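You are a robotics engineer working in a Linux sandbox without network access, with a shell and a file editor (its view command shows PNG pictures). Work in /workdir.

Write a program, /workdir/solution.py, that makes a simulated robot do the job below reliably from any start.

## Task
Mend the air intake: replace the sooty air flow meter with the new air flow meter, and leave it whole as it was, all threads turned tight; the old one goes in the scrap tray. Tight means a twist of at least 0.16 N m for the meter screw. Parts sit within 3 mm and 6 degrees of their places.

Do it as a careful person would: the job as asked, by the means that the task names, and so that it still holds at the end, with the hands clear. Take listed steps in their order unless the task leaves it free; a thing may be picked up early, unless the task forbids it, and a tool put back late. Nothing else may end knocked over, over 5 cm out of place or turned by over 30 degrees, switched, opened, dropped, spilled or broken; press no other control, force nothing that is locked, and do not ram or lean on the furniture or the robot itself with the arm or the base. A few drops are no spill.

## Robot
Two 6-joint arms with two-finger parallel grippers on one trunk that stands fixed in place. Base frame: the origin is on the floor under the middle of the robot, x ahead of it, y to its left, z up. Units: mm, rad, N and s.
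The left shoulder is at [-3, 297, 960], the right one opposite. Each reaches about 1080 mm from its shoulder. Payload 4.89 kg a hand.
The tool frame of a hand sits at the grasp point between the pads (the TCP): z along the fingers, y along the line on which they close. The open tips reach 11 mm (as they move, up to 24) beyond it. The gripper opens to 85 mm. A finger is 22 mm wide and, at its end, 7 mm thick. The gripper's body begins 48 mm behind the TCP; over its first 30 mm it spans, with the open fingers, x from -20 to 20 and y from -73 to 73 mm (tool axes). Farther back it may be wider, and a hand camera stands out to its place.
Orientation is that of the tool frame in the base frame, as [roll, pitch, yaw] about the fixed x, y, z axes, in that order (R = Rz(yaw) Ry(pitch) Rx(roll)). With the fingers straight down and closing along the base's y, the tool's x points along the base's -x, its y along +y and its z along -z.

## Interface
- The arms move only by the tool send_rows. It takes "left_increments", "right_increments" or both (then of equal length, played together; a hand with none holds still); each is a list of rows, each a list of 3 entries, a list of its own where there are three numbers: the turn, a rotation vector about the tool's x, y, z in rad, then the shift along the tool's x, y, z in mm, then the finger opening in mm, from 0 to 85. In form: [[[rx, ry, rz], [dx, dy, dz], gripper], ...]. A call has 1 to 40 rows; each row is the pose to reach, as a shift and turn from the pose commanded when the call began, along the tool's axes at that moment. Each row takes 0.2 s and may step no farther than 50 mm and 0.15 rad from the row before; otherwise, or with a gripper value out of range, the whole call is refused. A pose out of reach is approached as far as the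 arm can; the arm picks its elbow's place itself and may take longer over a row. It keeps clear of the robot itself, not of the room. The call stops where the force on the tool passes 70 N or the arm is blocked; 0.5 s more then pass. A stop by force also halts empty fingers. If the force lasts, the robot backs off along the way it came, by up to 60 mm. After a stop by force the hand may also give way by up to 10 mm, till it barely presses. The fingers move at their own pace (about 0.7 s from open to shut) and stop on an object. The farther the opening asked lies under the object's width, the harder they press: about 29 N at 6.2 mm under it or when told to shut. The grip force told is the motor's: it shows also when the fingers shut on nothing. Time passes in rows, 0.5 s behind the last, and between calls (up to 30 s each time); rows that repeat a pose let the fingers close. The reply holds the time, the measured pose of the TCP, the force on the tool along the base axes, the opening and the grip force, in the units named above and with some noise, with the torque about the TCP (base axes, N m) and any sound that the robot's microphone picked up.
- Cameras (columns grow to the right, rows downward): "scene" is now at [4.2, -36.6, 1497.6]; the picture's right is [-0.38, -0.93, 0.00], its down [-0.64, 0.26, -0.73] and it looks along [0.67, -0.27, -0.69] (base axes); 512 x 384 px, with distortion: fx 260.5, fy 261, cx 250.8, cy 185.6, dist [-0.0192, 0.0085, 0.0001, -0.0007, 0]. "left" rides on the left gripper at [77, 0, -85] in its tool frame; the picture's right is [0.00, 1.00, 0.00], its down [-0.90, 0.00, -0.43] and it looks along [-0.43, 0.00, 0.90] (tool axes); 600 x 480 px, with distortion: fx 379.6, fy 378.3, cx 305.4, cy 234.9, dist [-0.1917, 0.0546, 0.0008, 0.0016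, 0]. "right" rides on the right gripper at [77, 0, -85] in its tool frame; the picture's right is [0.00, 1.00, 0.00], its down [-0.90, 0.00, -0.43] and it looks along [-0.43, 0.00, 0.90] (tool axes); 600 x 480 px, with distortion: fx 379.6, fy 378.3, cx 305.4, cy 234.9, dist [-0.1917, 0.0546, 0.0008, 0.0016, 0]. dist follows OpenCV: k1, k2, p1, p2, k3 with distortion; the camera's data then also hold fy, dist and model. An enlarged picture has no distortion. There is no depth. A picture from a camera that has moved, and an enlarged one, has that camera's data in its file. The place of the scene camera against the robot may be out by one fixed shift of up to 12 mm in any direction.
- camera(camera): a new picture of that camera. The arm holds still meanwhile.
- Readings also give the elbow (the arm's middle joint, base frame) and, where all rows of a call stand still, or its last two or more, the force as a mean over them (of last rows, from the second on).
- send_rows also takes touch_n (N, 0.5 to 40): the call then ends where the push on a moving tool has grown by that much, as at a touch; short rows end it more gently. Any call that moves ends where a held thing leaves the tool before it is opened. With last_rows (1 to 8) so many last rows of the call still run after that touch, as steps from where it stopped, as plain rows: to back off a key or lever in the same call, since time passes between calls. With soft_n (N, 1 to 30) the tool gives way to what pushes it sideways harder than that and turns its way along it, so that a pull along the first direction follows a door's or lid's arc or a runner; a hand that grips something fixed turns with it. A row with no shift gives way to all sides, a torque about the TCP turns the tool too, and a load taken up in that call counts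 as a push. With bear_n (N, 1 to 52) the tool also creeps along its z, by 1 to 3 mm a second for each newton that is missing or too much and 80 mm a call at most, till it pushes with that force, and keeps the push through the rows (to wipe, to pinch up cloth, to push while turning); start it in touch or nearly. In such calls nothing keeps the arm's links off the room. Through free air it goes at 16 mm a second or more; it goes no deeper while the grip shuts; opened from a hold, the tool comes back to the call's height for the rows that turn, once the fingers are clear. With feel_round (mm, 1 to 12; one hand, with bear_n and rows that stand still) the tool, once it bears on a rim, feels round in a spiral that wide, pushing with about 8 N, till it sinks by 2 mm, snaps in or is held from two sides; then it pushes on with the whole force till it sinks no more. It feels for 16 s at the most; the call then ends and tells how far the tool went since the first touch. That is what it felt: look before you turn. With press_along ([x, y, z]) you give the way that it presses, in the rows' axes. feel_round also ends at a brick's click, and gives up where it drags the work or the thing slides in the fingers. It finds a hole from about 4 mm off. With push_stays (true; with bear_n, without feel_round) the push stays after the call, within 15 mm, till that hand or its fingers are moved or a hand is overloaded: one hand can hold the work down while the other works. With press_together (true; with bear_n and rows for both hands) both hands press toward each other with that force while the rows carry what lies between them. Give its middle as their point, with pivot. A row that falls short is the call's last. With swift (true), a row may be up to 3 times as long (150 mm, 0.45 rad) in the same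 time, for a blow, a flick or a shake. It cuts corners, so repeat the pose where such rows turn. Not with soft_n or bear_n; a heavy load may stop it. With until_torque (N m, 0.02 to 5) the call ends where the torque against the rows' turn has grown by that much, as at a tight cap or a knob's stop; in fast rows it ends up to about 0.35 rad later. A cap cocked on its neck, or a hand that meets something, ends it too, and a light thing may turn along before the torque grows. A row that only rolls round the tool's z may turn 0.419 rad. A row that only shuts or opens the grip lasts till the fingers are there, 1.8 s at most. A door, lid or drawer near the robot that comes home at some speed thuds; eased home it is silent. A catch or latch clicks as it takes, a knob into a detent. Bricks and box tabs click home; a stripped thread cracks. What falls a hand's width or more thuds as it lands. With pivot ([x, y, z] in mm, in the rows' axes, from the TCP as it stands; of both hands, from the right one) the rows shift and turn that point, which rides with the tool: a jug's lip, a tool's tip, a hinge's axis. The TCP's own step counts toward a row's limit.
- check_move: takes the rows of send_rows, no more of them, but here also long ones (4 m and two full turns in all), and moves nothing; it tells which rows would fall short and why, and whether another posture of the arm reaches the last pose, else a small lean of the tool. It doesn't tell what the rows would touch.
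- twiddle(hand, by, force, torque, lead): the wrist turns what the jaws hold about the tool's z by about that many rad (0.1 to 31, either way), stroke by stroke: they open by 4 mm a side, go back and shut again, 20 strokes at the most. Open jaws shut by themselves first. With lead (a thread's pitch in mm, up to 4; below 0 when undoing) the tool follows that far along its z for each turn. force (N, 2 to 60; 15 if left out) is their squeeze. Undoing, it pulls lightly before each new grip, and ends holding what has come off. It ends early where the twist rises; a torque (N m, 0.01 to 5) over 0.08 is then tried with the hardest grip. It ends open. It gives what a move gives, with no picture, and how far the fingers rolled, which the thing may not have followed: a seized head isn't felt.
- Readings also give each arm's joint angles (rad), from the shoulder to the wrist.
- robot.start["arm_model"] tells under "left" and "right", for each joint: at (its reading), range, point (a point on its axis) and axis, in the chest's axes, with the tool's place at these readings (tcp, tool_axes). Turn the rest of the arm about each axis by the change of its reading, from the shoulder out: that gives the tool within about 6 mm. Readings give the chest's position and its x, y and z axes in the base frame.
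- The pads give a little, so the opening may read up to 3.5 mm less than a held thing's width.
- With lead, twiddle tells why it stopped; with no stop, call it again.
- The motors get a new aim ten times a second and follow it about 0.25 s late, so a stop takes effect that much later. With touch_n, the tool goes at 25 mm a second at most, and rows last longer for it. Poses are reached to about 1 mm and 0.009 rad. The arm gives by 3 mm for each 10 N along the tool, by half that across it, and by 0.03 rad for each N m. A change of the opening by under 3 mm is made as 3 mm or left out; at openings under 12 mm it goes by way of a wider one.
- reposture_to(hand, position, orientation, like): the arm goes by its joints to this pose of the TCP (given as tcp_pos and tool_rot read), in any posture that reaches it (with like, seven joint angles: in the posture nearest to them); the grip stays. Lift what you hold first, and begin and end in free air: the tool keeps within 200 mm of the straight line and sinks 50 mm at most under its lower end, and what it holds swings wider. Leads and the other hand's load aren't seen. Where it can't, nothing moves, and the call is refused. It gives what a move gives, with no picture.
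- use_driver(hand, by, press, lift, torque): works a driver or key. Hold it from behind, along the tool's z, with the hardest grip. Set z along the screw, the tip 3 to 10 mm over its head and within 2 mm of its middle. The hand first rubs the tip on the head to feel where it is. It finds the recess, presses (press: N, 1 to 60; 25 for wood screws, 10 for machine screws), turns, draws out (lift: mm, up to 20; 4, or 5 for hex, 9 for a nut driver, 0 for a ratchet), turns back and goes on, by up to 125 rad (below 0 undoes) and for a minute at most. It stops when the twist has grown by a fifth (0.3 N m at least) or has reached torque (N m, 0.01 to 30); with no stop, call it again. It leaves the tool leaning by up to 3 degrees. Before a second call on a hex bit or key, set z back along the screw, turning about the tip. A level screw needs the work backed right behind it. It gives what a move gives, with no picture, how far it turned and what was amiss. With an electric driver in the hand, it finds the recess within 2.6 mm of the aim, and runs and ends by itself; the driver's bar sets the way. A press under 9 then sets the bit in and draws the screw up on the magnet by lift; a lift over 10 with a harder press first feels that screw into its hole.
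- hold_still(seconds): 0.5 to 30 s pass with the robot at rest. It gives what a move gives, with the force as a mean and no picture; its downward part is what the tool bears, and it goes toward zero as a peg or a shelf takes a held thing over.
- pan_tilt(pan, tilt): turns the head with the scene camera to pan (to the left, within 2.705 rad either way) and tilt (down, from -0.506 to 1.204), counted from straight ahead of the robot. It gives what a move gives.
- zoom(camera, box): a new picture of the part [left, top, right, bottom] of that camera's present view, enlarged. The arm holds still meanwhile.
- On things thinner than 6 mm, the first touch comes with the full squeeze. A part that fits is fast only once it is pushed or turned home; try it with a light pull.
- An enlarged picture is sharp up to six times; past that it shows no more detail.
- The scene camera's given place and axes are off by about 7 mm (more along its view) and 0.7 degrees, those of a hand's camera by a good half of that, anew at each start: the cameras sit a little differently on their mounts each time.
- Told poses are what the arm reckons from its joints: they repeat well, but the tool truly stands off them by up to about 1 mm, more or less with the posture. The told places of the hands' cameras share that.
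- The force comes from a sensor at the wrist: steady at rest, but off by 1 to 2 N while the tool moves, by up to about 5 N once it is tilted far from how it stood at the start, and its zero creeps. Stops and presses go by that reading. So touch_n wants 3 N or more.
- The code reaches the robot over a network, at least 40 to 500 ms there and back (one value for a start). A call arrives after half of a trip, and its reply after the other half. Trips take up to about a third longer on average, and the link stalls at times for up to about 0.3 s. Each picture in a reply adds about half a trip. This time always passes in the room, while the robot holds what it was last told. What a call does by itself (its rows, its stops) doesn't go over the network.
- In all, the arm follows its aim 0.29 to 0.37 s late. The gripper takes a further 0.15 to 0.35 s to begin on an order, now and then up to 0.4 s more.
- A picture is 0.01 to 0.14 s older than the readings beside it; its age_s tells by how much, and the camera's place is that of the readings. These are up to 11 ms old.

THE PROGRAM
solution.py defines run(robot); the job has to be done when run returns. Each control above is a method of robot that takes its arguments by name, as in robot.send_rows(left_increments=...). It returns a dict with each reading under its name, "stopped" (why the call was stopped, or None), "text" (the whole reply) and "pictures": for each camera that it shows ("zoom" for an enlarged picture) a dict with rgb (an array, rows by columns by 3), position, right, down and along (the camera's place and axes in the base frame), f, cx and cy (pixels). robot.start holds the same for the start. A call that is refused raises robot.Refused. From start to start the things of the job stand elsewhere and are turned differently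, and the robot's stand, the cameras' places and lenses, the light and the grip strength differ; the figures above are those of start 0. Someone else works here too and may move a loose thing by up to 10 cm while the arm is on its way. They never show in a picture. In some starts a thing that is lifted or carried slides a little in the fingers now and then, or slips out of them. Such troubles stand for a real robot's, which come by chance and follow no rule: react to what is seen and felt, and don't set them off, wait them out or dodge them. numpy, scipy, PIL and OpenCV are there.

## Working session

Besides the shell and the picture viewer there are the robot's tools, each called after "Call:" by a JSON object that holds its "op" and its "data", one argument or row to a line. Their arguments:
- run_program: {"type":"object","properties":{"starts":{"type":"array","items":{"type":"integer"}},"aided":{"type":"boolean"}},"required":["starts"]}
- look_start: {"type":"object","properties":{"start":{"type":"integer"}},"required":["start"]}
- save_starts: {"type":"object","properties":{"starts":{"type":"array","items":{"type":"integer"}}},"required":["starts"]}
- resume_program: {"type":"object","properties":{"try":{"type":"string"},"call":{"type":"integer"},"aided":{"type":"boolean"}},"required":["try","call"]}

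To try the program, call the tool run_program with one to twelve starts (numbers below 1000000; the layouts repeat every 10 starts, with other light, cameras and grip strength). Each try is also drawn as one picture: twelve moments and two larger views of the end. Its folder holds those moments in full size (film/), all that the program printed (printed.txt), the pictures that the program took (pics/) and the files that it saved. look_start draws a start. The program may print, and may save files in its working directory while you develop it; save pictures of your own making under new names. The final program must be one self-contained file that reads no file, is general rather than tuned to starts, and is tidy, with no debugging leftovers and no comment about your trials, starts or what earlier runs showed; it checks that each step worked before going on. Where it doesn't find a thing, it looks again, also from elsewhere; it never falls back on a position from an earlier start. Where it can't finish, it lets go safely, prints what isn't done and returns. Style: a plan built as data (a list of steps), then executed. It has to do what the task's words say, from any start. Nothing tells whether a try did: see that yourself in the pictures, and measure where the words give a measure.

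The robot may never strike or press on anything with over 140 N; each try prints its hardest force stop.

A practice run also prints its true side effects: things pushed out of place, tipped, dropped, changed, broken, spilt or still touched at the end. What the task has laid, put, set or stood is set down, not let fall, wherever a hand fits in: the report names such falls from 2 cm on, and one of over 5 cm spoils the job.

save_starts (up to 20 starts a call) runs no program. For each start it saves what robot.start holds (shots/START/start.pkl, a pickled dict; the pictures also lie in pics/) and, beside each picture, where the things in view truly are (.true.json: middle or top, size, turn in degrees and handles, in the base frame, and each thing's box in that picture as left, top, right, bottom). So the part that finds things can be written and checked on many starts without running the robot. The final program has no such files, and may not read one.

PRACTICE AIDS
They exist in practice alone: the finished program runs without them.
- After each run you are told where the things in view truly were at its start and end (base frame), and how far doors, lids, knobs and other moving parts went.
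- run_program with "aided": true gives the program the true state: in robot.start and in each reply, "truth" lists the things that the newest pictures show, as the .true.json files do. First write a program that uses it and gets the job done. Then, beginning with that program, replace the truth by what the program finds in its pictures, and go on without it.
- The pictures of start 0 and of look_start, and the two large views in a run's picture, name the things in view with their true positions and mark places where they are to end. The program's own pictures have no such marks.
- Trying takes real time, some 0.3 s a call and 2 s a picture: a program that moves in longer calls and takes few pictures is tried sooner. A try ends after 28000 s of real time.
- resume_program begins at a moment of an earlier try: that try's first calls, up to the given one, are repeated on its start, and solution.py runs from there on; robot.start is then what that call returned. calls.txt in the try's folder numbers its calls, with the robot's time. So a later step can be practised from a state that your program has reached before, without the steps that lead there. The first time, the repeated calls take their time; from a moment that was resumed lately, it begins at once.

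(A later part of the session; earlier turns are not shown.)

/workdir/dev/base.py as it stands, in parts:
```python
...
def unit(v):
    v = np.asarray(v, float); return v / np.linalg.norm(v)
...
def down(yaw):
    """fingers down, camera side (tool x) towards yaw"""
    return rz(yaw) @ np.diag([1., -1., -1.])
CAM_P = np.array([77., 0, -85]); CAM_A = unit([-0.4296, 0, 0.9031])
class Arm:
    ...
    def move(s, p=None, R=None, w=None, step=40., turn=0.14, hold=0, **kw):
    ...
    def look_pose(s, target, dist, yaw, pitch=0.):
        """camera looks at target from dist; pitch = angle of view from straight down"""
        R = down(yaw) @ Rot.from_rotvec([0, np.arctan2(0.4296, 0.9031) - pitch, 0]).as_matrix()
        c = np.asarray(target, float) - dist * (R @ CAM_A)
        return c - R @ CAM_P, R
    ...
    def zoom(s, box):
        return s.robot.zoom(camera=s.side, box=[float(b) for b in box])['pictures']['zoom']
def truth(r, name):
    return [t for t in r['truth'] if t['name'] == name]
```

Call:
{"op": "run_program", "data": {
  "starts": [0],
  "aided": true
}}

```text
start 0: the program ran to its end; ended at 7 s after 11 calls; force stops 0; side effects: none; picture: runs/003_start0/film.png
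truly, at the start (base frame, mm): new air flow meter middle [630.0, -182.0, 777.0], turned 97.0 degrees; meter screw middle [799.0, -247.0, 837.0], turned -45.0 degrees; meter screw middle [822.0, -293.0, 837.0], turned -45.0 degrees; sooty air flow meter middle [816.0, -265.0, 822.0], turned -45.0 degrees; scrap tray top [926.0, -513.0, 744.0], turned -47.0 degrees; meter stand middle [615.0, -119.0, 765.0], turned -34.0 degrees; leaflet middle [929.0, -25.0, 873.0], turned -29.0 degrees
truly, at the end (base frame, mm): new air flow meter middle [630.0, -182.0, 777.0], turned 97.0 degrees; meter screw middle [799.0, -247.0, 837.0], turned -45.0 degrees; meter screw middle [822.0, -293.0, 837.0], turned -45.0 degrees; sooty air flow meter middle [816.0, -265.0, 822.0], turned -45.0 degrees; scrap tray top [926.0, -513.0, 744.0], turned -47.0 degrees; meter stand middle [615.0, -119.0, 765.0], turned -34.0 degrees; leaflet middle [929.0, -25.0, 873.0], turned -29.0 degrees; green screwdriver middle [1034.0, -398.0, 808.0], turned -26.0 degrees; tool stand middle [1025.0, -416.0, 770.0], turned -26.0 degrees
r as the arm can: row 1 (row 1: joint 3 at its end (1 is at the shoulder); short by 36.0 mm and 0.017 rad)
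right joints allow a turn about the tool's z of: [3.491, -2.443]
chest position: [0.0, 0.0, 960.0]
chest axes: [[1.0, 0.0, -0.0001], [0.0, 1.0, 0.0], [0.0001, 0.0, 1.0]]
head pan, tilt: [-0.386, 0.756]
[{'name': 'new air flow meter', 'centre': [630.0, -182.0, 777.0], 'size': [62.0, 45.0, 62.0], 'yaw': 97.0, 'tilt': 3, 'foot_top_z': [744.0, 810.0]}, {'name': 'meter screw', 'centre': [799.0, -247.0, 837.0], 'size': [9.0, 9.0, 15.0], 'yaw': -45.0, 'tilt': 0, 'foot_top_z': [830.0, 845.0]}, {'name': 'meter screw', 'centre': [822.0, -293.0, 837.0], 'size': [9.0, 9.0, 15.0], 'yaw': -45.0, 'tilt': 0, 'foot_top_z': [830.0, 845.0]}, {'name': 'sooty air flow meter', 'centre': [816.0, -265.0, 822.0], 'size': [62.0, 45.0, 62.0], 'yaw': -45.0, 'tilt': 0, 'foot_top_z': [791.0, 853.0]}, {'name': 'scrap tray', 'top': [926.0, -513.0, 744.0], 'size': [134.0, 104.0], 'yaw': -47.0}, {'name': 'green screwdriver', 'centre': [1034.0, -398.0, 808.0], 'size': [31.0, 27.0, 126.0], 'yaw': -26.0, 'tilt': 0, 'foot_top_z': [745.0, 871.0]}, {'name': 'leaflet', 'centre': [929.0, -25.0, 873.0], 'size': [420.0, 193.0, 265.0], 'yaw': -29.0, 'tilt': 0, 'foot_top_z': [740.0, 1005.0]}, {'name': 'meter stand', 'centre': [615.0, -119.0, 765.0], 'size': [84.0, 140.0, 50.0], 'yaw': -34.0, 'tilt': 0, 'foot_top_z': [740.0, 790.0]}, {'name': 'tool stand', 'centre': [1025.0, -416.0, 770.0], 'size': [90.0, 100.0, 60.0], 'yaw': -26.0, 'tilt': 0, 'foot_top_z': [740.0, 800.0]}, {'name': 'scrap tray', 'centre': [926.0, -513.0, 752.0], 'size': [140.0, 110.0, 25.0], 'yaw': -47.0, 'tilt': 0, 'foot_top_z': [740.0, 765.0]}]
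clock: 6.6
left_tcp_pos: [560.4, 15.6, 1060.0]
left_tool_rot: [-3.142, 0.0, -3.142]
left_contact_force: [0.2, -0.4, 0.0]
left_moment: [0.06, 0.02, 0.01]
left_width: 85.2
left_finger_force: 0.2
left_joint angles: [0.469, 0.34, 0.0, 1.381, 1.721, 1.571, 0.469]
left_elbow: [182.9, 350.0, 1360.9]
right_tcp_pos: [798.9, -249.9, 1095.3]
right_tool_rot: [3.14, 0.515, -2.1]
right_contact_force: [1.4, 0.0, 0.3]
right_moment: [0.02, 0.18, 0.07]
right_width: 85.2
right_finger_force: 0.0
right_joint angles: [-0.099, 0.449, 0.0, 1.276, 1.953, 1.105, -1.087]
right_elbow: [243.9, -431.0, 1342.9]
right joints allow a turn about the tool's z of: [4.014, -1.92]
chest position: [-0.1, -0.1, 960.0]
chest axes: [[1.0, -0.0001, 0.0], [0.0001, 1.0, 0.0001], [0.0, -0.0001, 1.0]]
head pan, tilt: [-0.386, 0.756]
```

```bash
cd /workdir/runs/003_start0; ls . pics; cat calls.txt; grep -v "^\[" printed.txt | cut -c1-400 | head -70
```

```text
.:
calls.txt
film
film.png
pics
printed.txt
solution.py

pics:
000_left.json
000_left.png
000_right.json
000_right.png
000_scene.json
000_scene.png
002_right.json
002_right.png
003_zoom.json
003_zoom.png
005_right.json
005_right.png
008_right.json
008_right.png
009_zoom.json
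009_zoom.png
010_zoom.json
010_zoom.png
011_zoom.json
011_zoom.png
012_zoom.json
012_zoom.png
1 3.1 s send_rows
2 3.2 s camera
3 3.3 s zoom
4 4.3 s send_rows
5 4.4 s camera
6 6.6 s send_rows
7 6.7 s camera
8 6.8 s zoom
9 7.0 s zoom
10 7.1 s zoom
11 7.2 s zoom
clock: 3.1
left_tcp_pos: [560.2, 15.4, 1060.0]
left_tool_rot: [-3.142, 0.0, -3.142]
left_contact_force: [0.2, -0.5, -0.2]
left_moment: [0.06, 0.04, 0.01]
left_width: 85.2
left_finger_force: 0.0
left_joint angles: [0.471, 0.34, 0.0, 1.381, 1.721, 1.571, 0.471]
left_elbow: [182.9, 350.0, 1360.9]
right_tcp_pos: [814.0, -257.7, 1029.1]
right_tool_rot: [-3.122, -0.405, -2.419]
right_contact_force: [-0.9, -1.0, -0.6]
right_moment: [0.04, -0.06, -0.01]
right_width: 85.2
right_finger_force: 0.0
right_joint angles: [0.113, 1.105, 0.0, 0.12, 0.897, 1.813, -0.572]
right_elbow: [436.1, -370.0, 1150.9]
right hand out of reach, approached as far as the arm can: row 10 (row 10: joint 3 at its end (1 is at the shoulder); short by 30.0 mm and 0.07 rad)
right joints allow a turn about the tool's z of: [3.491, -2.443]
chest position: [-0.1, 0.0, 960.0]
chest axes: [[1.0, 0.0001, 0.0], [-0.0001, 1.0, 0.0], [0.0, 0.0, 1.0]]
head pan, tilt: [-0.386, 0.756]
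dict_keys(['stopped', 'text', 'clock', 'left_tcp_pos', 'left_tool_rot', 'left_contact_force', 'left_moment', 'left_width', 'left_finger_force', 'left_joint angles', 'left_elbow', 'right_tcp_pos', 'right_tool_rot', 'right_contact_force', 'right_moment', 'right_width', 'right_finger_force', 'right_joint angles', 'right_elbow', 'right hand out of reach, approached as far as the arm can', "right joint
{'position': array([ 784.7, -281.1, 1138. ]), 'right': array([-0.6669,  0.7449, -0.0168]), 'down': array([0.744 , 0.667 , 0.0388]), 'along': array([ 0.0401,  0.0133, -0.9991]), 'f': 1103.8, 'cx': 317.0, 'cy': 254.4, 'age_s': 0.032, 'rgb': (479, 600, 3)}
clock: 4.3
left_tcp_pos: [560.4, 15.7, 1060.0]
left_tool_rot: [-3.142, 0.0, -3.142]
left_contact_force: [0.3, -0.2, -0.2]
left_moment: [0.02, 0.04, 0.01]
left_width: 85.2
left_finger_force: 0.1
left_joint angles: [0.469, 0.34, 0.0, 1.381, 1.721, 1.571, 0.469]
left_elbow: [182.9, 350.0, 1360.9]
right_tcp_pos: [816.3, -259.9, 1028.3]
right_tool_rot: [-3.122, -0.405, -2.419]
right_contact_force: [-0.4, -0.7, -0.6]
right_moment: [0.02, 0.0, -0.03]
right_width: 85.2
right_finger_force: 0.1
right_joint angles: [0.11, 1.133, 0.0, 0.066, 0.871, 1.815, -0.576]
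right_elbow: [441.9, -370.1, 1139.8]
right hand out of reach, approached as far as the arm can: row 1 (row 1: joint 3 at its end (1 is at the shoulder); short by 36.0 mm and 0.017 rad)
right joints allow a turn about the tool's z of: [3.491, -2.443]
chest position: [0.0, 0.0, 960.0]
chest axes: [[1.0, 0.0, -0.0001], [0.0, 1.0, 0.0], [0.0001, 0.0, 1.0]]
head pan, tilt: [-0.386, 0.756]
clock: 6.6
left_tcp_pos: [560.4, 15.6, 1060.0]
left_tool_rot: [-3.142, 0.0, -3.142]
left_contact_force: [0.2, -0.4, 0.0]
left_moment: [0.06, 0.02, 0.01]
left_width: 85.2
left_finger_force: 0.2
left_joint angles: [0.469, 0.34, 0.0, 1.381, 1.721, 1.571, 0.469]
left_elbow: [182.9, 350.0, 1360.9]
right_tcp_pos: [798.9, -249.9, 1095.3]
right_tool_rot: [3.14, 0.515, -2.1]
right_contact_force: [1.4, 0.0, 0.3]
right_moment: [0.02, 0.18, 0.07]
right_width: 85.2
right_finger_force: 0.0
right_joint angles: [-0.099, 0.449, 0.0, 1.276, 1.953, 1.105, -1.087]
right_elbow: [243.9, -431.0, 1342.9]
right joints allow a turn about the tool's z of: [4.014, -1.92]
chest position: [-0.1, -0.1, 960.0]
chest axes: [[1.0, -0.0001, 0.0], [0.0001, 1.0, 0.0001], [0.0, -0.0001, 1.0]]
head pan, tilt: [-0.386, 0.756]
```

```bash
cd /workdir; cat > dev/mont.py <<'EOF'
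import sys
from PIL import Image, ImageDraw
def mont(files, out, cols=3, w=600):
    ims=[Image.open(f).convert('RGB') for f in files]
    ims=[m.resize((w,int(m.height*w/m.width)),Image.LANCZOS) if m.width!=w else m for m in ims]
    h=max(m.height for m in ims); rows=(len(ims)+cols-1)//cols
    W=Image.new('RGB',(w*min(cols,len(ims)),h*rows))
    for i,m in enumerate(ims):
        ImageDraw.Draw(m).text((3,3),'/'.join(files[i].split('/')[-3::2]),fill=(255,255,0))
        W.paste(m,((i%cols)*w,(i//cols)*h))
    W.save(out)
if __name__=='__main__':
    mont(sys.argv[3:],'/workdir/pics/m.png',int(sys.argv[1]),int(sys.argv[2]))
EOF
cd runs/003_start0/pics; python3 /workdir/dev/mont.py 3 600 002_right.png 003_zoom.png 008_right.png 009_zoom.png 010_zoom.png 011_zoom.png 012_zoom.png
```

```text
(no output)
```

View /workdir/pics/m.png

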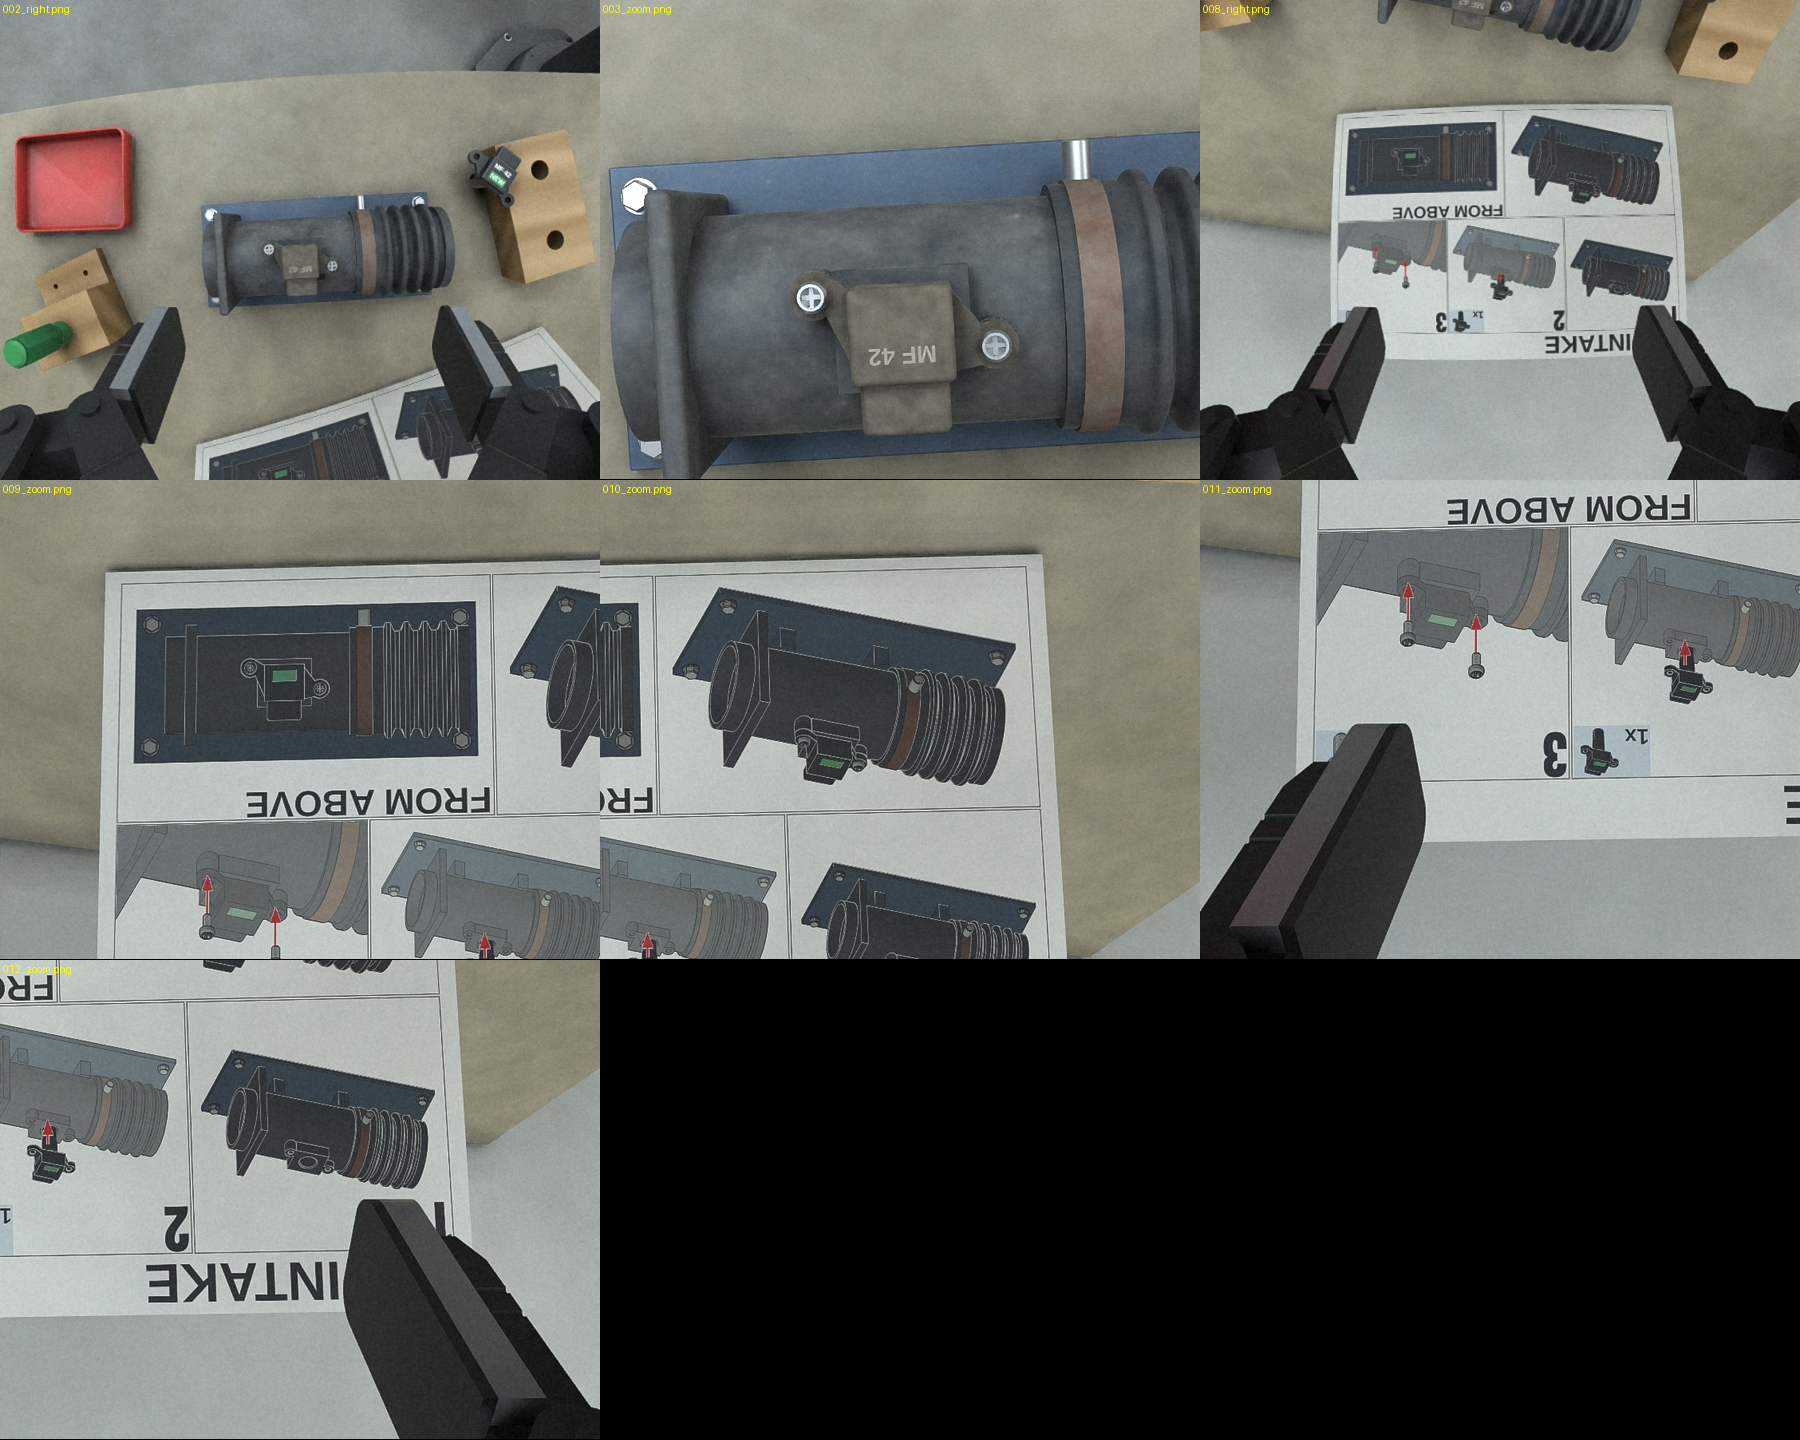

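```bash
cd /workdir/dev && cat > e2.py <<'EOF'
def run(robot):
    L, R = Arm(robot, 'left'), Arm(robot, 'right')
    m = np.array(truth(robot.start, 'sooty air flow meter')[0]['centre'])
    L.move(L.p + [-100, 200, 50])
    R.move([800, -430, 1020], down(np.radians(180)))
    r = robot.camera(camera='right')
    for t in r['truth']:
        if t['name'] in ('green screwdriver', 'tool stand', 'leaflet'): print(t['name'], t['centre'], t['yaw'], 'dist', round(np.hypot(t['centre'][0]-60, t['centre'][1]+420)))
    robot.camera(camera='scene')
EOF
cat base.py e2.py > ../solution.py
```

```text
(no output)
```

Call:
{"op": "run_program", "data": {
  "starts": [1,2,3,4,5,6,7,8,9],
  "aided": true
}}

```text
start 1: the program ran to its end; ended at 4 s after 4 calls; force stops 0; side effects: none; picture: runs/004_start1/film.png
truly, at the start (base frame, mm): new air flow meter middle [713.0, -68.0, 776.0], turned -2.0 degrees; meter screw middle [799.0, -248.0, 837.0], turned -45.0 degrees; sooty air flow meter middle [816.0, -265.0, 822.0], turned -45.0 degrees; scrap tray top [931.0, -511.0, 744.0], turned -71.0 degrees; meter stand middle [663.0, -60.0, 765.0], turned -20.0 degrees
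truly, at the end (base frame, mm): new air flow meter middle [713.0, -68.0, 776.0], turned -2.0 degrees; meter screw middle [799.0, -248.0, 837.0], turned -45.0 degrees; meter screw middle [822.0, -294.0, 837.0], turned -45.0 degrees; sooty air flow meter middle [816.0, -265.0, 822.0], turned -45.0 degrees; scrap tray top [931.0, -511.0, 744.0], turned -71.0 degrees; scrap tray middle [931.0, -511.0, 752.0], turned -71.0 degrees; green screwdriver middle [1049.0, -337.0, 808.0], turned -49.0 degrees; tool stand middle [1034.0, -350.0, 770.0], turned -49.0 degrees
green screwdriver [1049.0, -337.0, 808.0] -49.0 dist 992
tool stand [1034.0, -350.0, 770.0] -49.0 dist 977

start 2: the program ran to its end; ended at 6 s after 4 calls; force stops 0; side effects: none; picture: runs/004_start2/film.png
truly, at the start (base frame, mm): new air flow meter middle [893.0, 51.0, 755.0], turned -134.0 degrees; sooty air flow meter middle [887.0, -194.0, 822.0], turned -45.0 degrees; scrap tray top [966.0, -405.0, 744.0], turned -33.0 degrees; meter stand middle [772.0, 24.0, 765.0], turned -38.0 degrees
truly, at the end (base frame, mm): new air flow meter middle [893.0, 51.0, 755.0], turned -134.0 degrees; meter screw middle [870.0, -177.0, 837.0], turned -45.0 degrees; meter screw middle [893.0, -223.0, 837.0], turned -45.0 degrees; sooty air flow meter middle [887.0, -194.0, 822.0], turned -45.0 degrees; scrap tray top [966.0, -405.0, 744.0], turned -33.0 degrees; scrap tray middle [966.0, -405.0, 752.0], turned -33.0 degrees; green screwdriver middle [1069.0, -260.0, 808.0], turned -46.0 degrees; tool stand middle [1054.0, -274.0, 770.0], turned -46.0 degrees
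green screwdriver [1069.0, -260.0, 808.0] -46.0 dist 1022
tool stand [1054.0, -274.0, 770.0] -46.0 dist 1005

start 3: the program ran to its end; ended at 5 s after 4 calls; force stops 0; side effects: none; picture: runs/004_start3/film.png
truly, at the start (base frame, mm): new air flow meter middle [646.0, -178.0, 757.0], turned -123.0 degrees; meter screw middle [834.0, -212.0, 837.0], turned -45.0 degrees; meter screw middle [858.0, -258.0, 837.0], turned -45.0 degrees; sooty air flow meter middle [851.0, -230.0, 822.0], turned -45.0 degrees; scrap tray top [923.0, -430.0, 744.0], turned -59.0 degrees; meter stand middle [653.0, -57.0, 765.0], turned -34.0 degrees
truly, at the end (base frame, mm): new air flow meter middle [646.0, -178.0, 757.0], turned -123.0 degrees; meter screw middle [834.0, -212.0, 837.0], turned -45.0 degrees; meter screw middle [858.0, -258.0, 837.0], turned -45.0 degrees; sooty air flow meter middle [851.0, -230.0, 822.0], turned -45.0 degrees; scrap tray top [923.0, -430.0, 744.0], turned -59.0 degrees; scrap tray middle [923.0, -430.0, 752.0], turned -59.0 degrees; green screwdriver middle [1040.0, -312.0, 808.0], turned -46.0 degrees; tool stand middle [1026.0, -326.0, 770.0], turned -46.0 degrees
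green screwdriver [1040.0, -312.0, 808.0] -46.0 dist 986
tool stand [1026.0, -326.0, 770.0] -46.0 dist 971

start 4: the program ran to its end; ended at 5 s after 4 calls; force stops 0; side effects: none; picture: runs/004_start4/film.png
truly, at the start (base frame, mm): new air flow meter middle [706.0, -135.0, 757.0], turned 83.0 degrees; meter screw middle [858.0, -258.0, 837.0], turned -45.0 degrees; sooty air flow meter middle [851.0, -230.0, 822.0], turned -45.0 degrees; scrap tray top [953.0, -499.0, 744.0], turned -49.0 degrees; meter stand middle [661.0, -74.0, 765.0], turned -45.0 degrees; leaflet middle [947.0, 54.0, 873.0], turned -46.0 degrees
truly, at the end (base frame, mm): new air flow meter middle [706.0, -135.0, 757.0], turned 83.0 degrees; meter screw middle [834.0, -212.0, 837.0], turned -45.0 degrees; meter screw middle [858.0, -258.0, 837.0], turned -45.0 degrees; sooty air flow meter middle [851.0, -230.0, 822.0], turned -45.0 degrees; scrap tray top [953.0, -499.0, 744.0], turned -49.0 degrees; scrap tray middle [953.0, -499.0, 752.0], turned -49.0 degrees; green screwdriver middle [1046.0, -322.0, 808.0], turned -19.0 degrees; tool stand middle [1039.0, -341.0, 770.0], turned -19.0 degrees
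green screwdriver [1046.0, -322.0, 808.0] -19.0 dist 991
tool stand [1039.0, -341.0, 770.0] -19.0 dist 982

start 5: the program ran to its end; ended at 6 s after 4 calls; force stops 0; side effects: none; picture: runs/004_start5/film.png
truly, at the start (base frame, mm): new air flow meter middle [517.0, -116.0, 757.0], turned -26.0 degrees; meter screw middle [799.0, -248.0, 837.0], turned -45.0 degrees; meter screw middle [822.0, -294.0, 837.0], turned -45.0 degrees; sooty air flow meter middle [816.0, -265.0, 822.0], turned -45.0 degrees; scrap tray top [902.0, -478.0, 744.0], turned -45.0 degrees; meter stand middle [626.0, -110.0, 765.0], turned -45.0 degrees
truly, at the end (base frame, mm): new air flow meter middle [517.0, -116.0, 757.0], turned -26.0 degrees; meter screw middle [799.0, -248.0, 837.0], turned -45.0 degrees; meter screw middle [822.0, -294.0, 837.0], turned -45.0 degrees; sooty air flow meter middle [816.0, -265.0, 822.0], turned -45.0 degrees; scrap tray top [902.0, -478.0, 744.0], turned -45.0 degrees; green screwdriver middle [1010.0, -366.0, 808.0], turned -27.0 degrees; scrap tray middle [902.0, -478.0, 752.0], turned -45.0 degrees; tool stand middle [1001.0, -384.0, 770.0], turned -27.0 degrees; leaflet middle [1043.0, -117.0, 873.0], turned -47.0 degrees; meter stand middle [626.0, -110.0, 765.0], turned -45.0 degrees
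green screwdriver [1010.0, -366.0, 808.0] -27.0 dist 952
tool stand [1001.0, -384.0, 770.0] -27.0 dist 942
leaflet [1043.0, -117.0, 873.0] -47.0 dist 1029

start 6: the program ran to its end; ended at 6 s after 4 calls; force stops 0; side effects: none; picture: runs/004_start6/film.png
truly, at the start (base frame, mm): new air flow meter middle [571.0, -18.0, 757.0], turned -1.0 degrees; meter screw middle [799.0, -248.0, 837.0], turned -45.0 degrees; meter screw middle [822.0, -294.0, 837.0], turned -45.0 degrees; sooty air flow meter middle [816.0, -265.0, 822.0], turned -45.0 degrees; scrap tray top [985.0, -486.0, 744.0], turned -10.0 degrees; meter stand middle [626.0, -110.0, 765.0], turned -45.0 degrees; leaflet middle [911.0, 22.0, 873.0], turned -35.0 degrees
truly, at the end (base frame, mm): new air flow meter middle [571.0, -18.0, 757.0], turned -1.0 degrees; meter screw middle [799.0, -248.0, 837.0], turned -45.0 degrees; meter screw middle [822.0, -294.0, 837.0], turned -45.0 degrees; sooty air flow meter middle [816.0, -265.0, 822.0], turned -45.0 degrees; scrap tray top [985.0, -486.0, 744.0], turned -10.0 degrees; scrap tray middle [985.0, -486.0, 752.0], turned -10.0 degrees; green screwdriver middle [1045.0, -294.0, 808.0], turned -44.0 degrees; tool stand middle [1031.0, -308.0, 770.0], turned -44.0 degrees; meter stand middle [626.0, -110.0, 765.0], turned -45.0 degrees
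green screwdriver [1045.0, -294.0, 808.0] -44.0 dist 993
tool stand [1031.0, -308.0, 770.0] -44.0 dist 977

start 7: the program ran to its end; ended at 6 s after 4 calls; force stops 0; side effects: none; picture: runs/004_start7/film.png
truly, at the start (base frame, mm): new air flow meter middle [667.0, -105.0, 757.0], turned -103.0 degrees; meter screw middle [870.0, -177.0, 837.0], turned -45.0 degrees; sooty air flow meter middle [887.0, -195.0, 822.0], turned -45.0 degrees; scrap tray top [973.0, -417.0, 744.0], turned -37.0 degrees; meter stand middle [726.0, -33.0, 765.0], turned -72.0 degrees
truly, at the end (base frame, mm): new air flow meter middle [667.0, -105.0, 757.0], turned -103.0 degrees; meter screw middle [870.0, -177.0, 837.0], turned -45.0 degrees; meter screw middle [893.0, -223.0, 837.0], turned -45.0 degrees; sooty air flow meter middle [887.0, -195.0, 822.0], turned -45.0 degrees; scrap tray top [973.0, -417.0, 744.0], turned -37.0 degrees; scrap tray middle [973.0, -417.0, 752.0], turned -37.0 degrees; green screwdriver middle [1107.0, -209.0, 808.0], turned -14.0 degrees
green screwdriver [1107.0, -209.0, 808.0] -14.0 dist 1068

start 8: the program ran to its end; ended at 6 s after 4 calls; force stops 0; side effects: none; picture: runs/004_start8/film.png
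truly, at the start (base frame, mm): new air flow meter middle [627.0, 10.0, 776.0], turned 152.0 degrees; meter screw middle [799.0, -248.0, 837.0], turned -45.0 degrees; sooty air flow meter middle [816.0, -265.0, 822.0], turned -45.0 degrees; scrap tray top [1005.0, -469.0, 744.0], turned -43.0 degrees; meter stand middle [655.0, -33.0, 765.0], turned -50.0 degrees
truly, at the end (base frame, mm): new air flow meter middle [627.0, 10.0, 776.0], turned 152.0 degrees; meter screw middle [799.0, -248.0, 837.0], turned -45.0 degrees; meter screw middle [822.0, -294.0, 837.0], turned -45.0 degrees; sooty air flow meter middle [816.0, -265.0, 822.0], turned -45.0 degrees; scrap tray top [1005.0, -469.0, 744.0], turned -43.0 degrees; green screwdriver middle [1008.0, -248.0, 808.0], turned -40.0 degrees; scrap tray middle [1005.0, -469.0, 752.0], turned -43.0 degrees; tool stand middle [995.0, -264.0, 770.0], turned -40.0 degrees
green screwdriver [1008.0, -248.0, 808.0] -40.0 dist 963
tool stand [995.0, -264.0, 770.0] -40.0 dist 948

start 9: the program ran to its end; ended at 5 s after 4 calls; force stops 0; side effects: none; picture: runs/004_start9/film.png
truly, at the start (base frame, mm): new air flow meter middle [609.0, -209.0, 757.0], turned -41.0 degrees; meter screw middle [799.0, -248.0, 837.0], turned -45.0 degrees; sooty air flow meter middle [816.0, -265.0, 822.0], turned -45.0 degrees; scrap tray top [906.0, -483.0, 744.0], turned -63.0 degrees; meter stand middle [626.0, -110.0, 765.0], turned -45.0 degrees
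truly, at the end (base frame, mm): new air flow meter middle [609.0, -209.0, 757.0], turned -41.0 degrees; meter screw middle [799.0, -248.0, 837.0], turned -45.0 degrees; meter screw middle [822.0, -294.0, 837.0], turned -45.0 degrees; sooty air flow meter middle [816.0, -265.0, 822.0], turned -45.0 degrees; scrap tray top [906.0, -483.0, 744.0], turned -63.0 degrees; scrap tray middle [906.0, -483.0, 752.0], turned -63.0 degrees; green screwdriver middle [1054.0, -338.0, 808.0], turned -5.0 degrees; tool stand middle [1052.0, -357.0, 770.0], turned -5.0 degrees; meter stand middle [626.0, -110.0, 765.0], turned -45.0 degrees
green screwdriver [1054.0, -338.0, 808.0] -5.0 dist 997
tool stand [1052.0, -357.0, 770.0] -5.0 dist 994
```

```bash
cd /workdir/dev && cat > e3.py <<'EOF'
def aim(A, target, dist, yaw, pitch, half):
    p, Rm = A.look_pose(target, dist, np.radians(yaw), np.radians(pitch))
    r = A.move(p, Rm)
    if np.linalg.norm(A.p - p) > 3: print('short', A.p - p)
    c = A.p + A.R @ CAM_P
    d = A.R.T @ (np.array(target) - c)
    x = d[1] / (d @ CAM_A); y = d @ np.array([-0.9031, 0, -0.4296]) / (d @ CAM_A)
    u, v = 305 + 380 * x, 235 + 380 * y; h = 380 * half / np.linalg.norm(d)
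    return A.zoom([u - h, v - h * .8, u + h, v + h * .8])
def run(robot):
    L, R = Arm(robot, 'left'), Arm(robot, 'right')
    L.move(L.p + [-100, 250, 50])
    n = [517, -116, 757]
    Z = []
    for yaw, pitch in [(180, 0), (180, 50), (240, 50), (120, 50), (70, 50), (290, 45)]:
        Z.append(aim(R, n, 220, yaw, pitch, 50))
    R.move([600, -300, 1000], down(np.pi))
    m = [811, -270, 840]
    for yaw, pitch in [(225, 10), (225, 60), (160, 60)]:
        Z.append(aim(R, m, 200, yaw, pitch, 45))
    R.move([750, -400, 1000], down(np.pi))
    for yaw, pitch in [(190, 30), (190, 70), (240, 60)]:
        Z.append(aim(R, [1005, -375, 805], 250, yaw, pitch, 95))
    pickle.dump(Z, open('z.pkl', 'wb'))
EOF
cat base.py e3.py > ../solution.py
```

```text
(no output)
```

Call:
{"op": "run_program", "data": {
  "starts": [5],
  "aided": true
}}

```text
start 5: the program ran to its end; ended at 46 s after 27 calls; force stops 0; side effects: none; picture: runs/005_start5/film.png
truly, at the start (base frame, mm): new air flow meter middle [517.0, -116.0, 757.0], turned -26.0 degrees; meter screw middle [799.0, -248.0, 837.0], turned -45.0 degrees; meter screw middle [822.0, -294.0, 837.0], turned -45.0 degrees; sooty air flow meter middle [816.0, -265.0, 822.0], turned -45.0 degrees; scrap tray top [902.0, -478.0, 744.0], turned -45.0 degrees; meter stand middle [626.0, -110.0, 765.0], turned -45.0 degrees
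truly, at the end (base frame, mm): new air flow meter middle [517.0, -116.0, 757.0], turned -26.0 degrees; meter screw middle [822.0, -294.0, 837.0], turned -45.0 degrees; sooty air flow meter middle [816.0, -265.0, 822.0], turned -45.0 degrees; scrap tray top [902.0, -478.0, 744.0], turned -45.0 degrees; green screwdriver middle [1010.0, -366.0, 808.0], turned -27.0 degrees; scrap tray middle [902.0, -478.0, 752.0], turned -45.0 degrees; tool stand middle [1001.0, -384.0, 770.0], turned -27.0 degrees; leaflet middle [1043.0, -117.0, 873.0], turned -47.0 degrees
short [ 2.84288298 75.56000773 -3.64750761]
```

```bash
cd /workdir/runs/005_start5/pics; python3 /workdir/dev/mont.py 4 500 *zoom.png
```

```text
(no output)
```

View /workdir/pics/m.png

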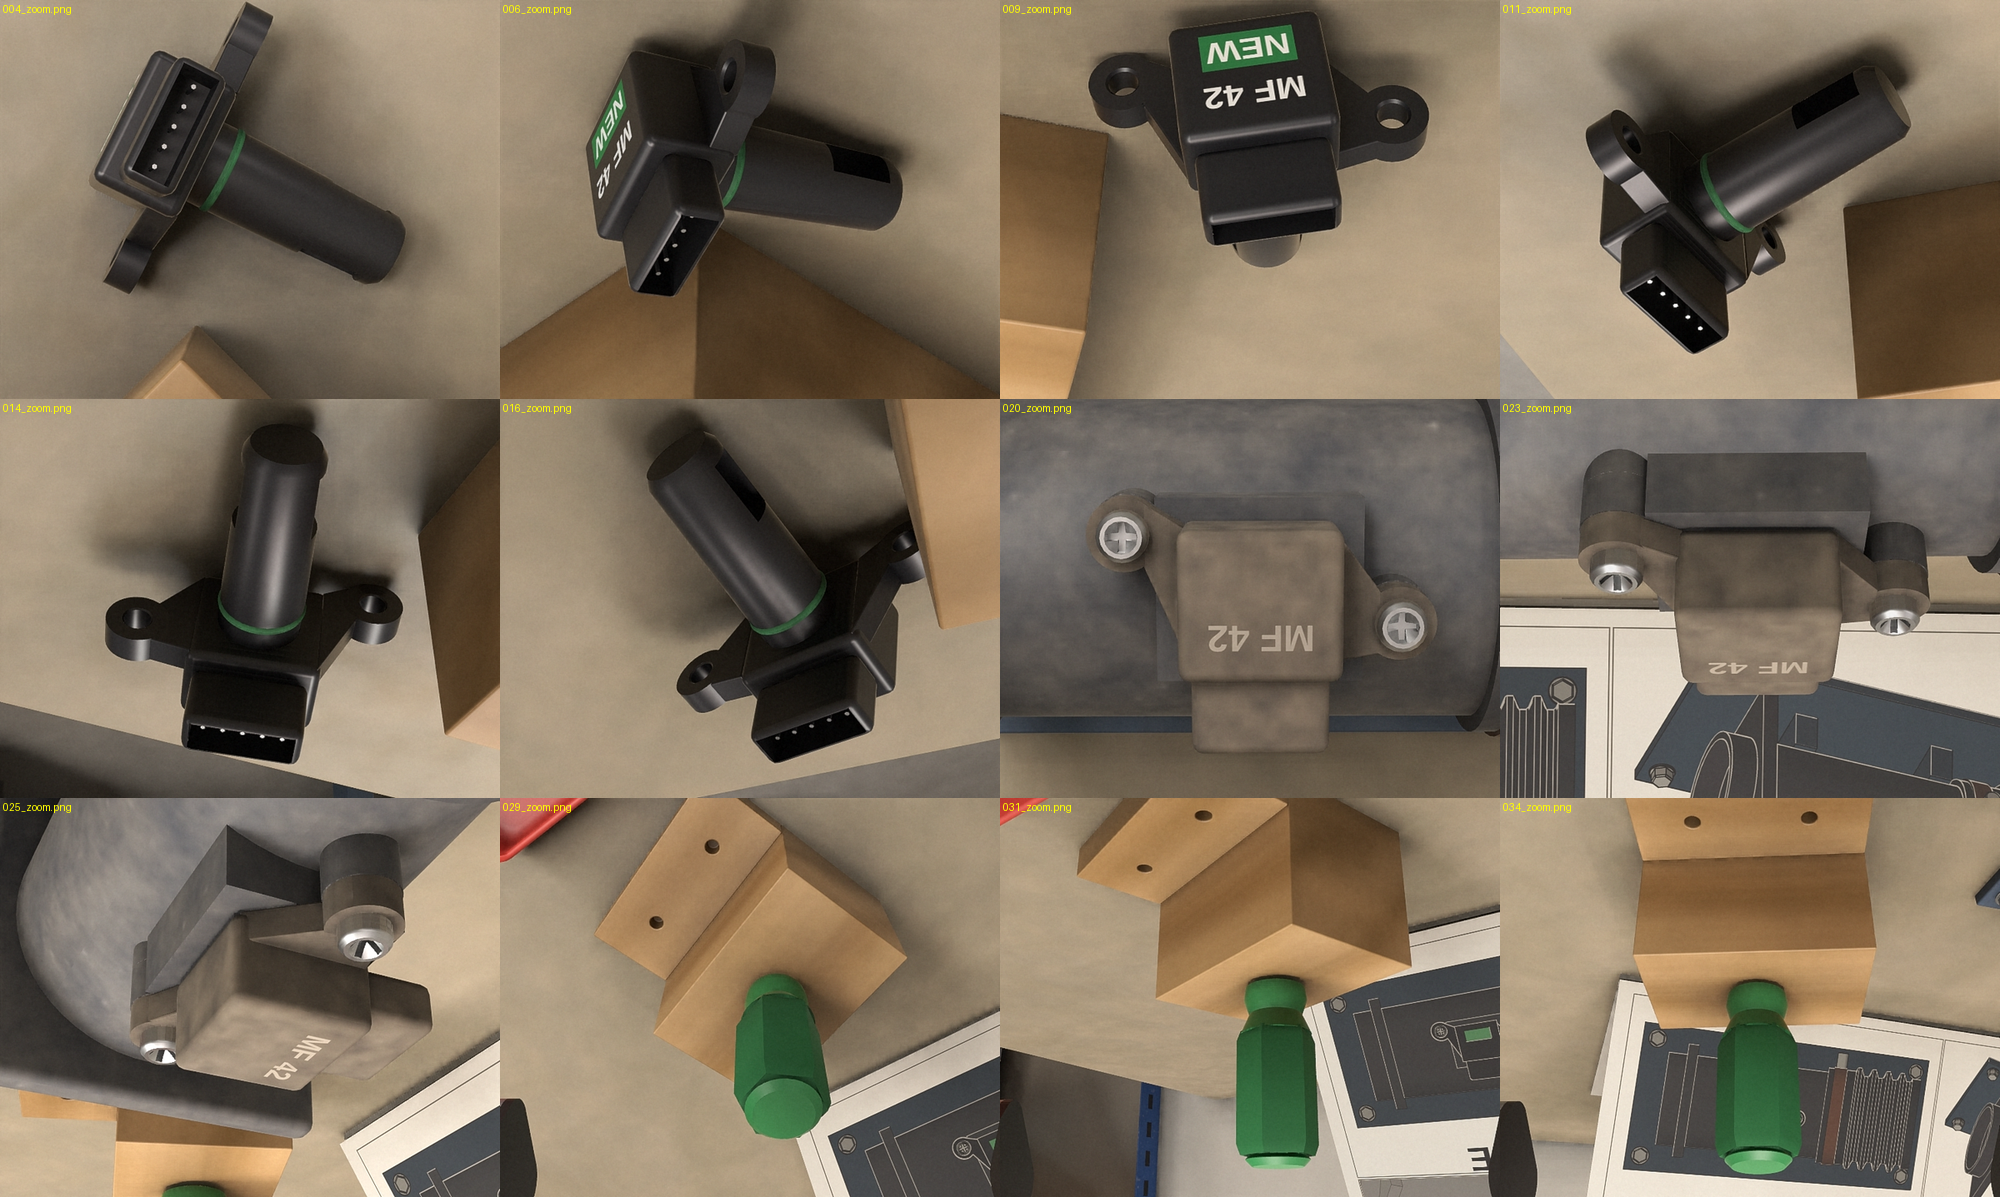

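```bash
cd /workdir/dev && cat > kin_test.py <<'EOF'
from base import *
d=pickle.load(open('../shots/0/start.pkl','rb'))
class Chain:
    def __init__(s, model, chest):
        k=[i for i,a in enumerate(model['axis']) if np.linalg.norm(a)>.5]
        s.k=k; s.q0=np.array(model['at'])[k]; s.lim=np.array(model['range'])[k]
        s.pt=np.array(model['point'])[k]+chest; s.ax=np.array([unit(model['axis'][i]) for i in k])
        s.p=np.array(model['tcp'])+chest; s.R=np.array(model['tool_axes'])
    def fk(s,q):
        R=np.eye(3); t=np.zeros(3); P=[];A=[]
        Rs=Rot.from_rotvec(s.ax*(q-s.q0)[:,None]).as_matrix()
        for i in range(6):
            P.append(R@s.pt[i]+t); A.append(R@s.ax[i])
            t=t+R@(s.pt[i]-Rs[i]@s.pt[i]); R=R@Rs[i]
        return R@s.p+t, R@s.R, np.array(P), np.array(A)
    def ik(s,p,R,q):
        q=q.copy()
        for it in range(60):
            pp,RR,P,A=s.fk(q)
            e=np.r_[p-pp,300*Rot.from_matrix(R@RR.T).as_rotvec()]
            if np.linalg.norm(e)<.05: break
            J=np.c_[np.cross(A,pp-P),300*A].T
            dq=np.linalg.solve(J.T@J+25*np.eye(6),J.T@e)
            q=np.clip(q+dq*min(1,.4/np.abs(dq).max()),s.lim[:,0],s.lim[:,1])
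        return q,np.linalg.norm(e)
if __name__=='__main__':
    C=Chain(d['arm_model']['right'],np.array([0,0,960.]))
    print(C.R, down(np.pi))
    D={0:(1034,-398,-26),1:(1049,-337,-49),2:(1069,-260,-46),3:(1040,-312,-46),4:(1046,-322,-19),5:(1010,-366,-27),6:(1045,-294,-44),7:(1107,-209,-14),8:(1008,-248,-40),9:(1054,-338,-5)}
    for k,(x,y,yaw) in D.items():
        out=[]
        for a in (yaw-60,yaw,yaw+60):
            if abs(a)>60: continue
            for th in range(10,80,3):
                R=down(np.radians(a)+np.pi)@Rot.from_rotvec([0,np.radians(-th),0]).as_matrix()
                ok=True
                for z in (848,915):
                    p=np.array([x,y,z])-10*R[:,2]
                    q,e=C.ik(p,R,C.q0)
                    if e>.5 or q[2]<.2: ok=False
                    if z==848: P=C.fk(q)[2]; q1=q
                if ok: out.append((a,th,P[3:].round().tolist(),q1.round(2).tolist())); break
        print(k,R[:,2].round(2)); [print('   ',o) for o in out]
EOF
python3 kin_test.py
```

```text
[[-1.e+00 -4.e-04 -5.e-04]
 [-4.e-04  1.e+00 -2.e-04]
 [ 5.e-04 -2.e-04 -1.e+00]] [[-1.0000000e+00  1.2246468e-16  0.0000000e+00]
 [ 1.2246468e-16  1.0000000e+00  0.0000000e+00]
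 [ 0.0000000e+00  0.0000000e+00 -1.0000000e+00]]
0 [ 0.31  0.21 -0.93]
    (-26, 22, [[846.0, -476.0, 1046.0], [856.0, -349.0, 1046.0], [983.0, -373.0, 989.0]], [-0.08, 1.22, 0.49, 2.08, 1.71, 0.35])
    (34, 22, [[838.0, -558.0, 1054.0], [861.0, -433.0, 1054.0], [987.0, -430.0, 989.0]], [-0.18, 1.23, 0.46, 1.97, 1.3, -0.74])
1 [ 0.37  0.07 -0.93]
    (-49, 43, [[860.0, -341.0, 984.0], [849.0, -215.0, 984.0], [981.0, -259.0, 959.0]], [0.09, 1.37, 0.35, 2.23, 2.16, 0.79])
    (11, 22, [[853.0, -474.0, 1045.0], [863.0, -348.0, 1045.0], [993.0, -348.0, 989.0]], [-0.08, 1.27, 0.41, 2.05, 1.47, -0.25])
2 [ 0.5   0.12 -0.86]
    (14, 31, [[856.0, -418.0, 1014.0], [856.0, -291.0, 1014.0], [993.0, -279.0, 978.0]], [-0.01, 1.29, 0.44, 2.26, 1.44, -0.22])
3 [ 0.36  0.09 -0.93]
    (-46, 37, [[856.0, -338.0, 1007.0], [844.0, -211.0, 1007.0], [976.0, -246.0, 969.0]], [0.09, 1.33, 0.38, 2.15, 2.06, 0.79])
    (14, 22, [[848.0, -457.0, 1046.0], [855.0, -330.0, 1046.0], [985.0, -326.0, 989.0]], [-0.06, 1.23, 0.48, 2.08, 1.46, -0.28])
4 [ 0.35  0.31 -0.88]
    (-19, 25, [[853.0, -414.0, 1036.0], [854.0, -287.0, 1036.0], [985.0, -301.0, 986.0]], [-0.0, 1.26, 0.44, 2.12, 1.71, 0.3])
    (41, 28, [[847.0, -514.0, 1037.0], [863.0, -388.0, 1037.0], [992.0, -369.0, 982.0]], [-0.13, 1.26, 0.45, 2.05, 1.21, -0.78])
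5 [ 0.23  0.15 -0.96]
    (-27, 16, [[844.0, -456.0, 1065.0], [851.0, -329.0, 1065.0], [973.0, -347.0, 994.0]], [-0.05, 1.2, 0.49, 1.95, 1.68, 0.4])
    (33, 16, [[838.0, -517.0, 1069.0], [855.0, -391.0, 1069.0], [975.0, -389.0, 994.0]], [-0.13, 1.19, 0.5, 1.91, 1.39, -0.69])
6 [ 0.36  0.1  -0.93]
    (-44, 40, [[856.0, -318.0, 994.0], [841.0, -192.0, 994.0], [975.0, -226.0, 964.0]], [0.12, 1.35, 0.37, 2.21, 2.09, 0.75])
    (16, 22, [[856.0, -443.0, 1046.0], [861.0, -317.0, 1046.0], [990.0, -310.0, 989.0]], [-0.04, 1.27, 0.4, 2.04, 1.45, -0.3])
7 [ 0.68  0.71 -0.19]
8 [ 0.26  0.09 -0.96]
    (-40, 25, [[847.0, -317.0, 1046.0], [832.0, -191.0, 1046.0], [959.0, -207.0, 986.0]], [0.12, 1.26, 0.43, 1.99, 1.89, 0.77])
    (20, 16, [[848.0, -400.0, 1064.0], [846.0, -273.0, 1064.0], [968.0, -262.0, 994.0]], [0.02, 1.22, 0.46, 1.95, 1.48, -0.32])
9 [ 0.35  0.49 -0.8 ]
    (-5, 25, [[851.0, -451.0, 1034.0], [857.0, -324.0, 1034.0], [990.0, -332.0, 986.0]], [-0.05, 1.25, 0.46, 2.16, 1.59, 0.04])
    (55, 37, [[848.0, -568.0, 1020.0], [873.0, -444.0, 1020.0], [1001.0, -413.0, 969.0]], [-0.19, 1.33, 0.35, 1.97, 0.99, -1.07])
```

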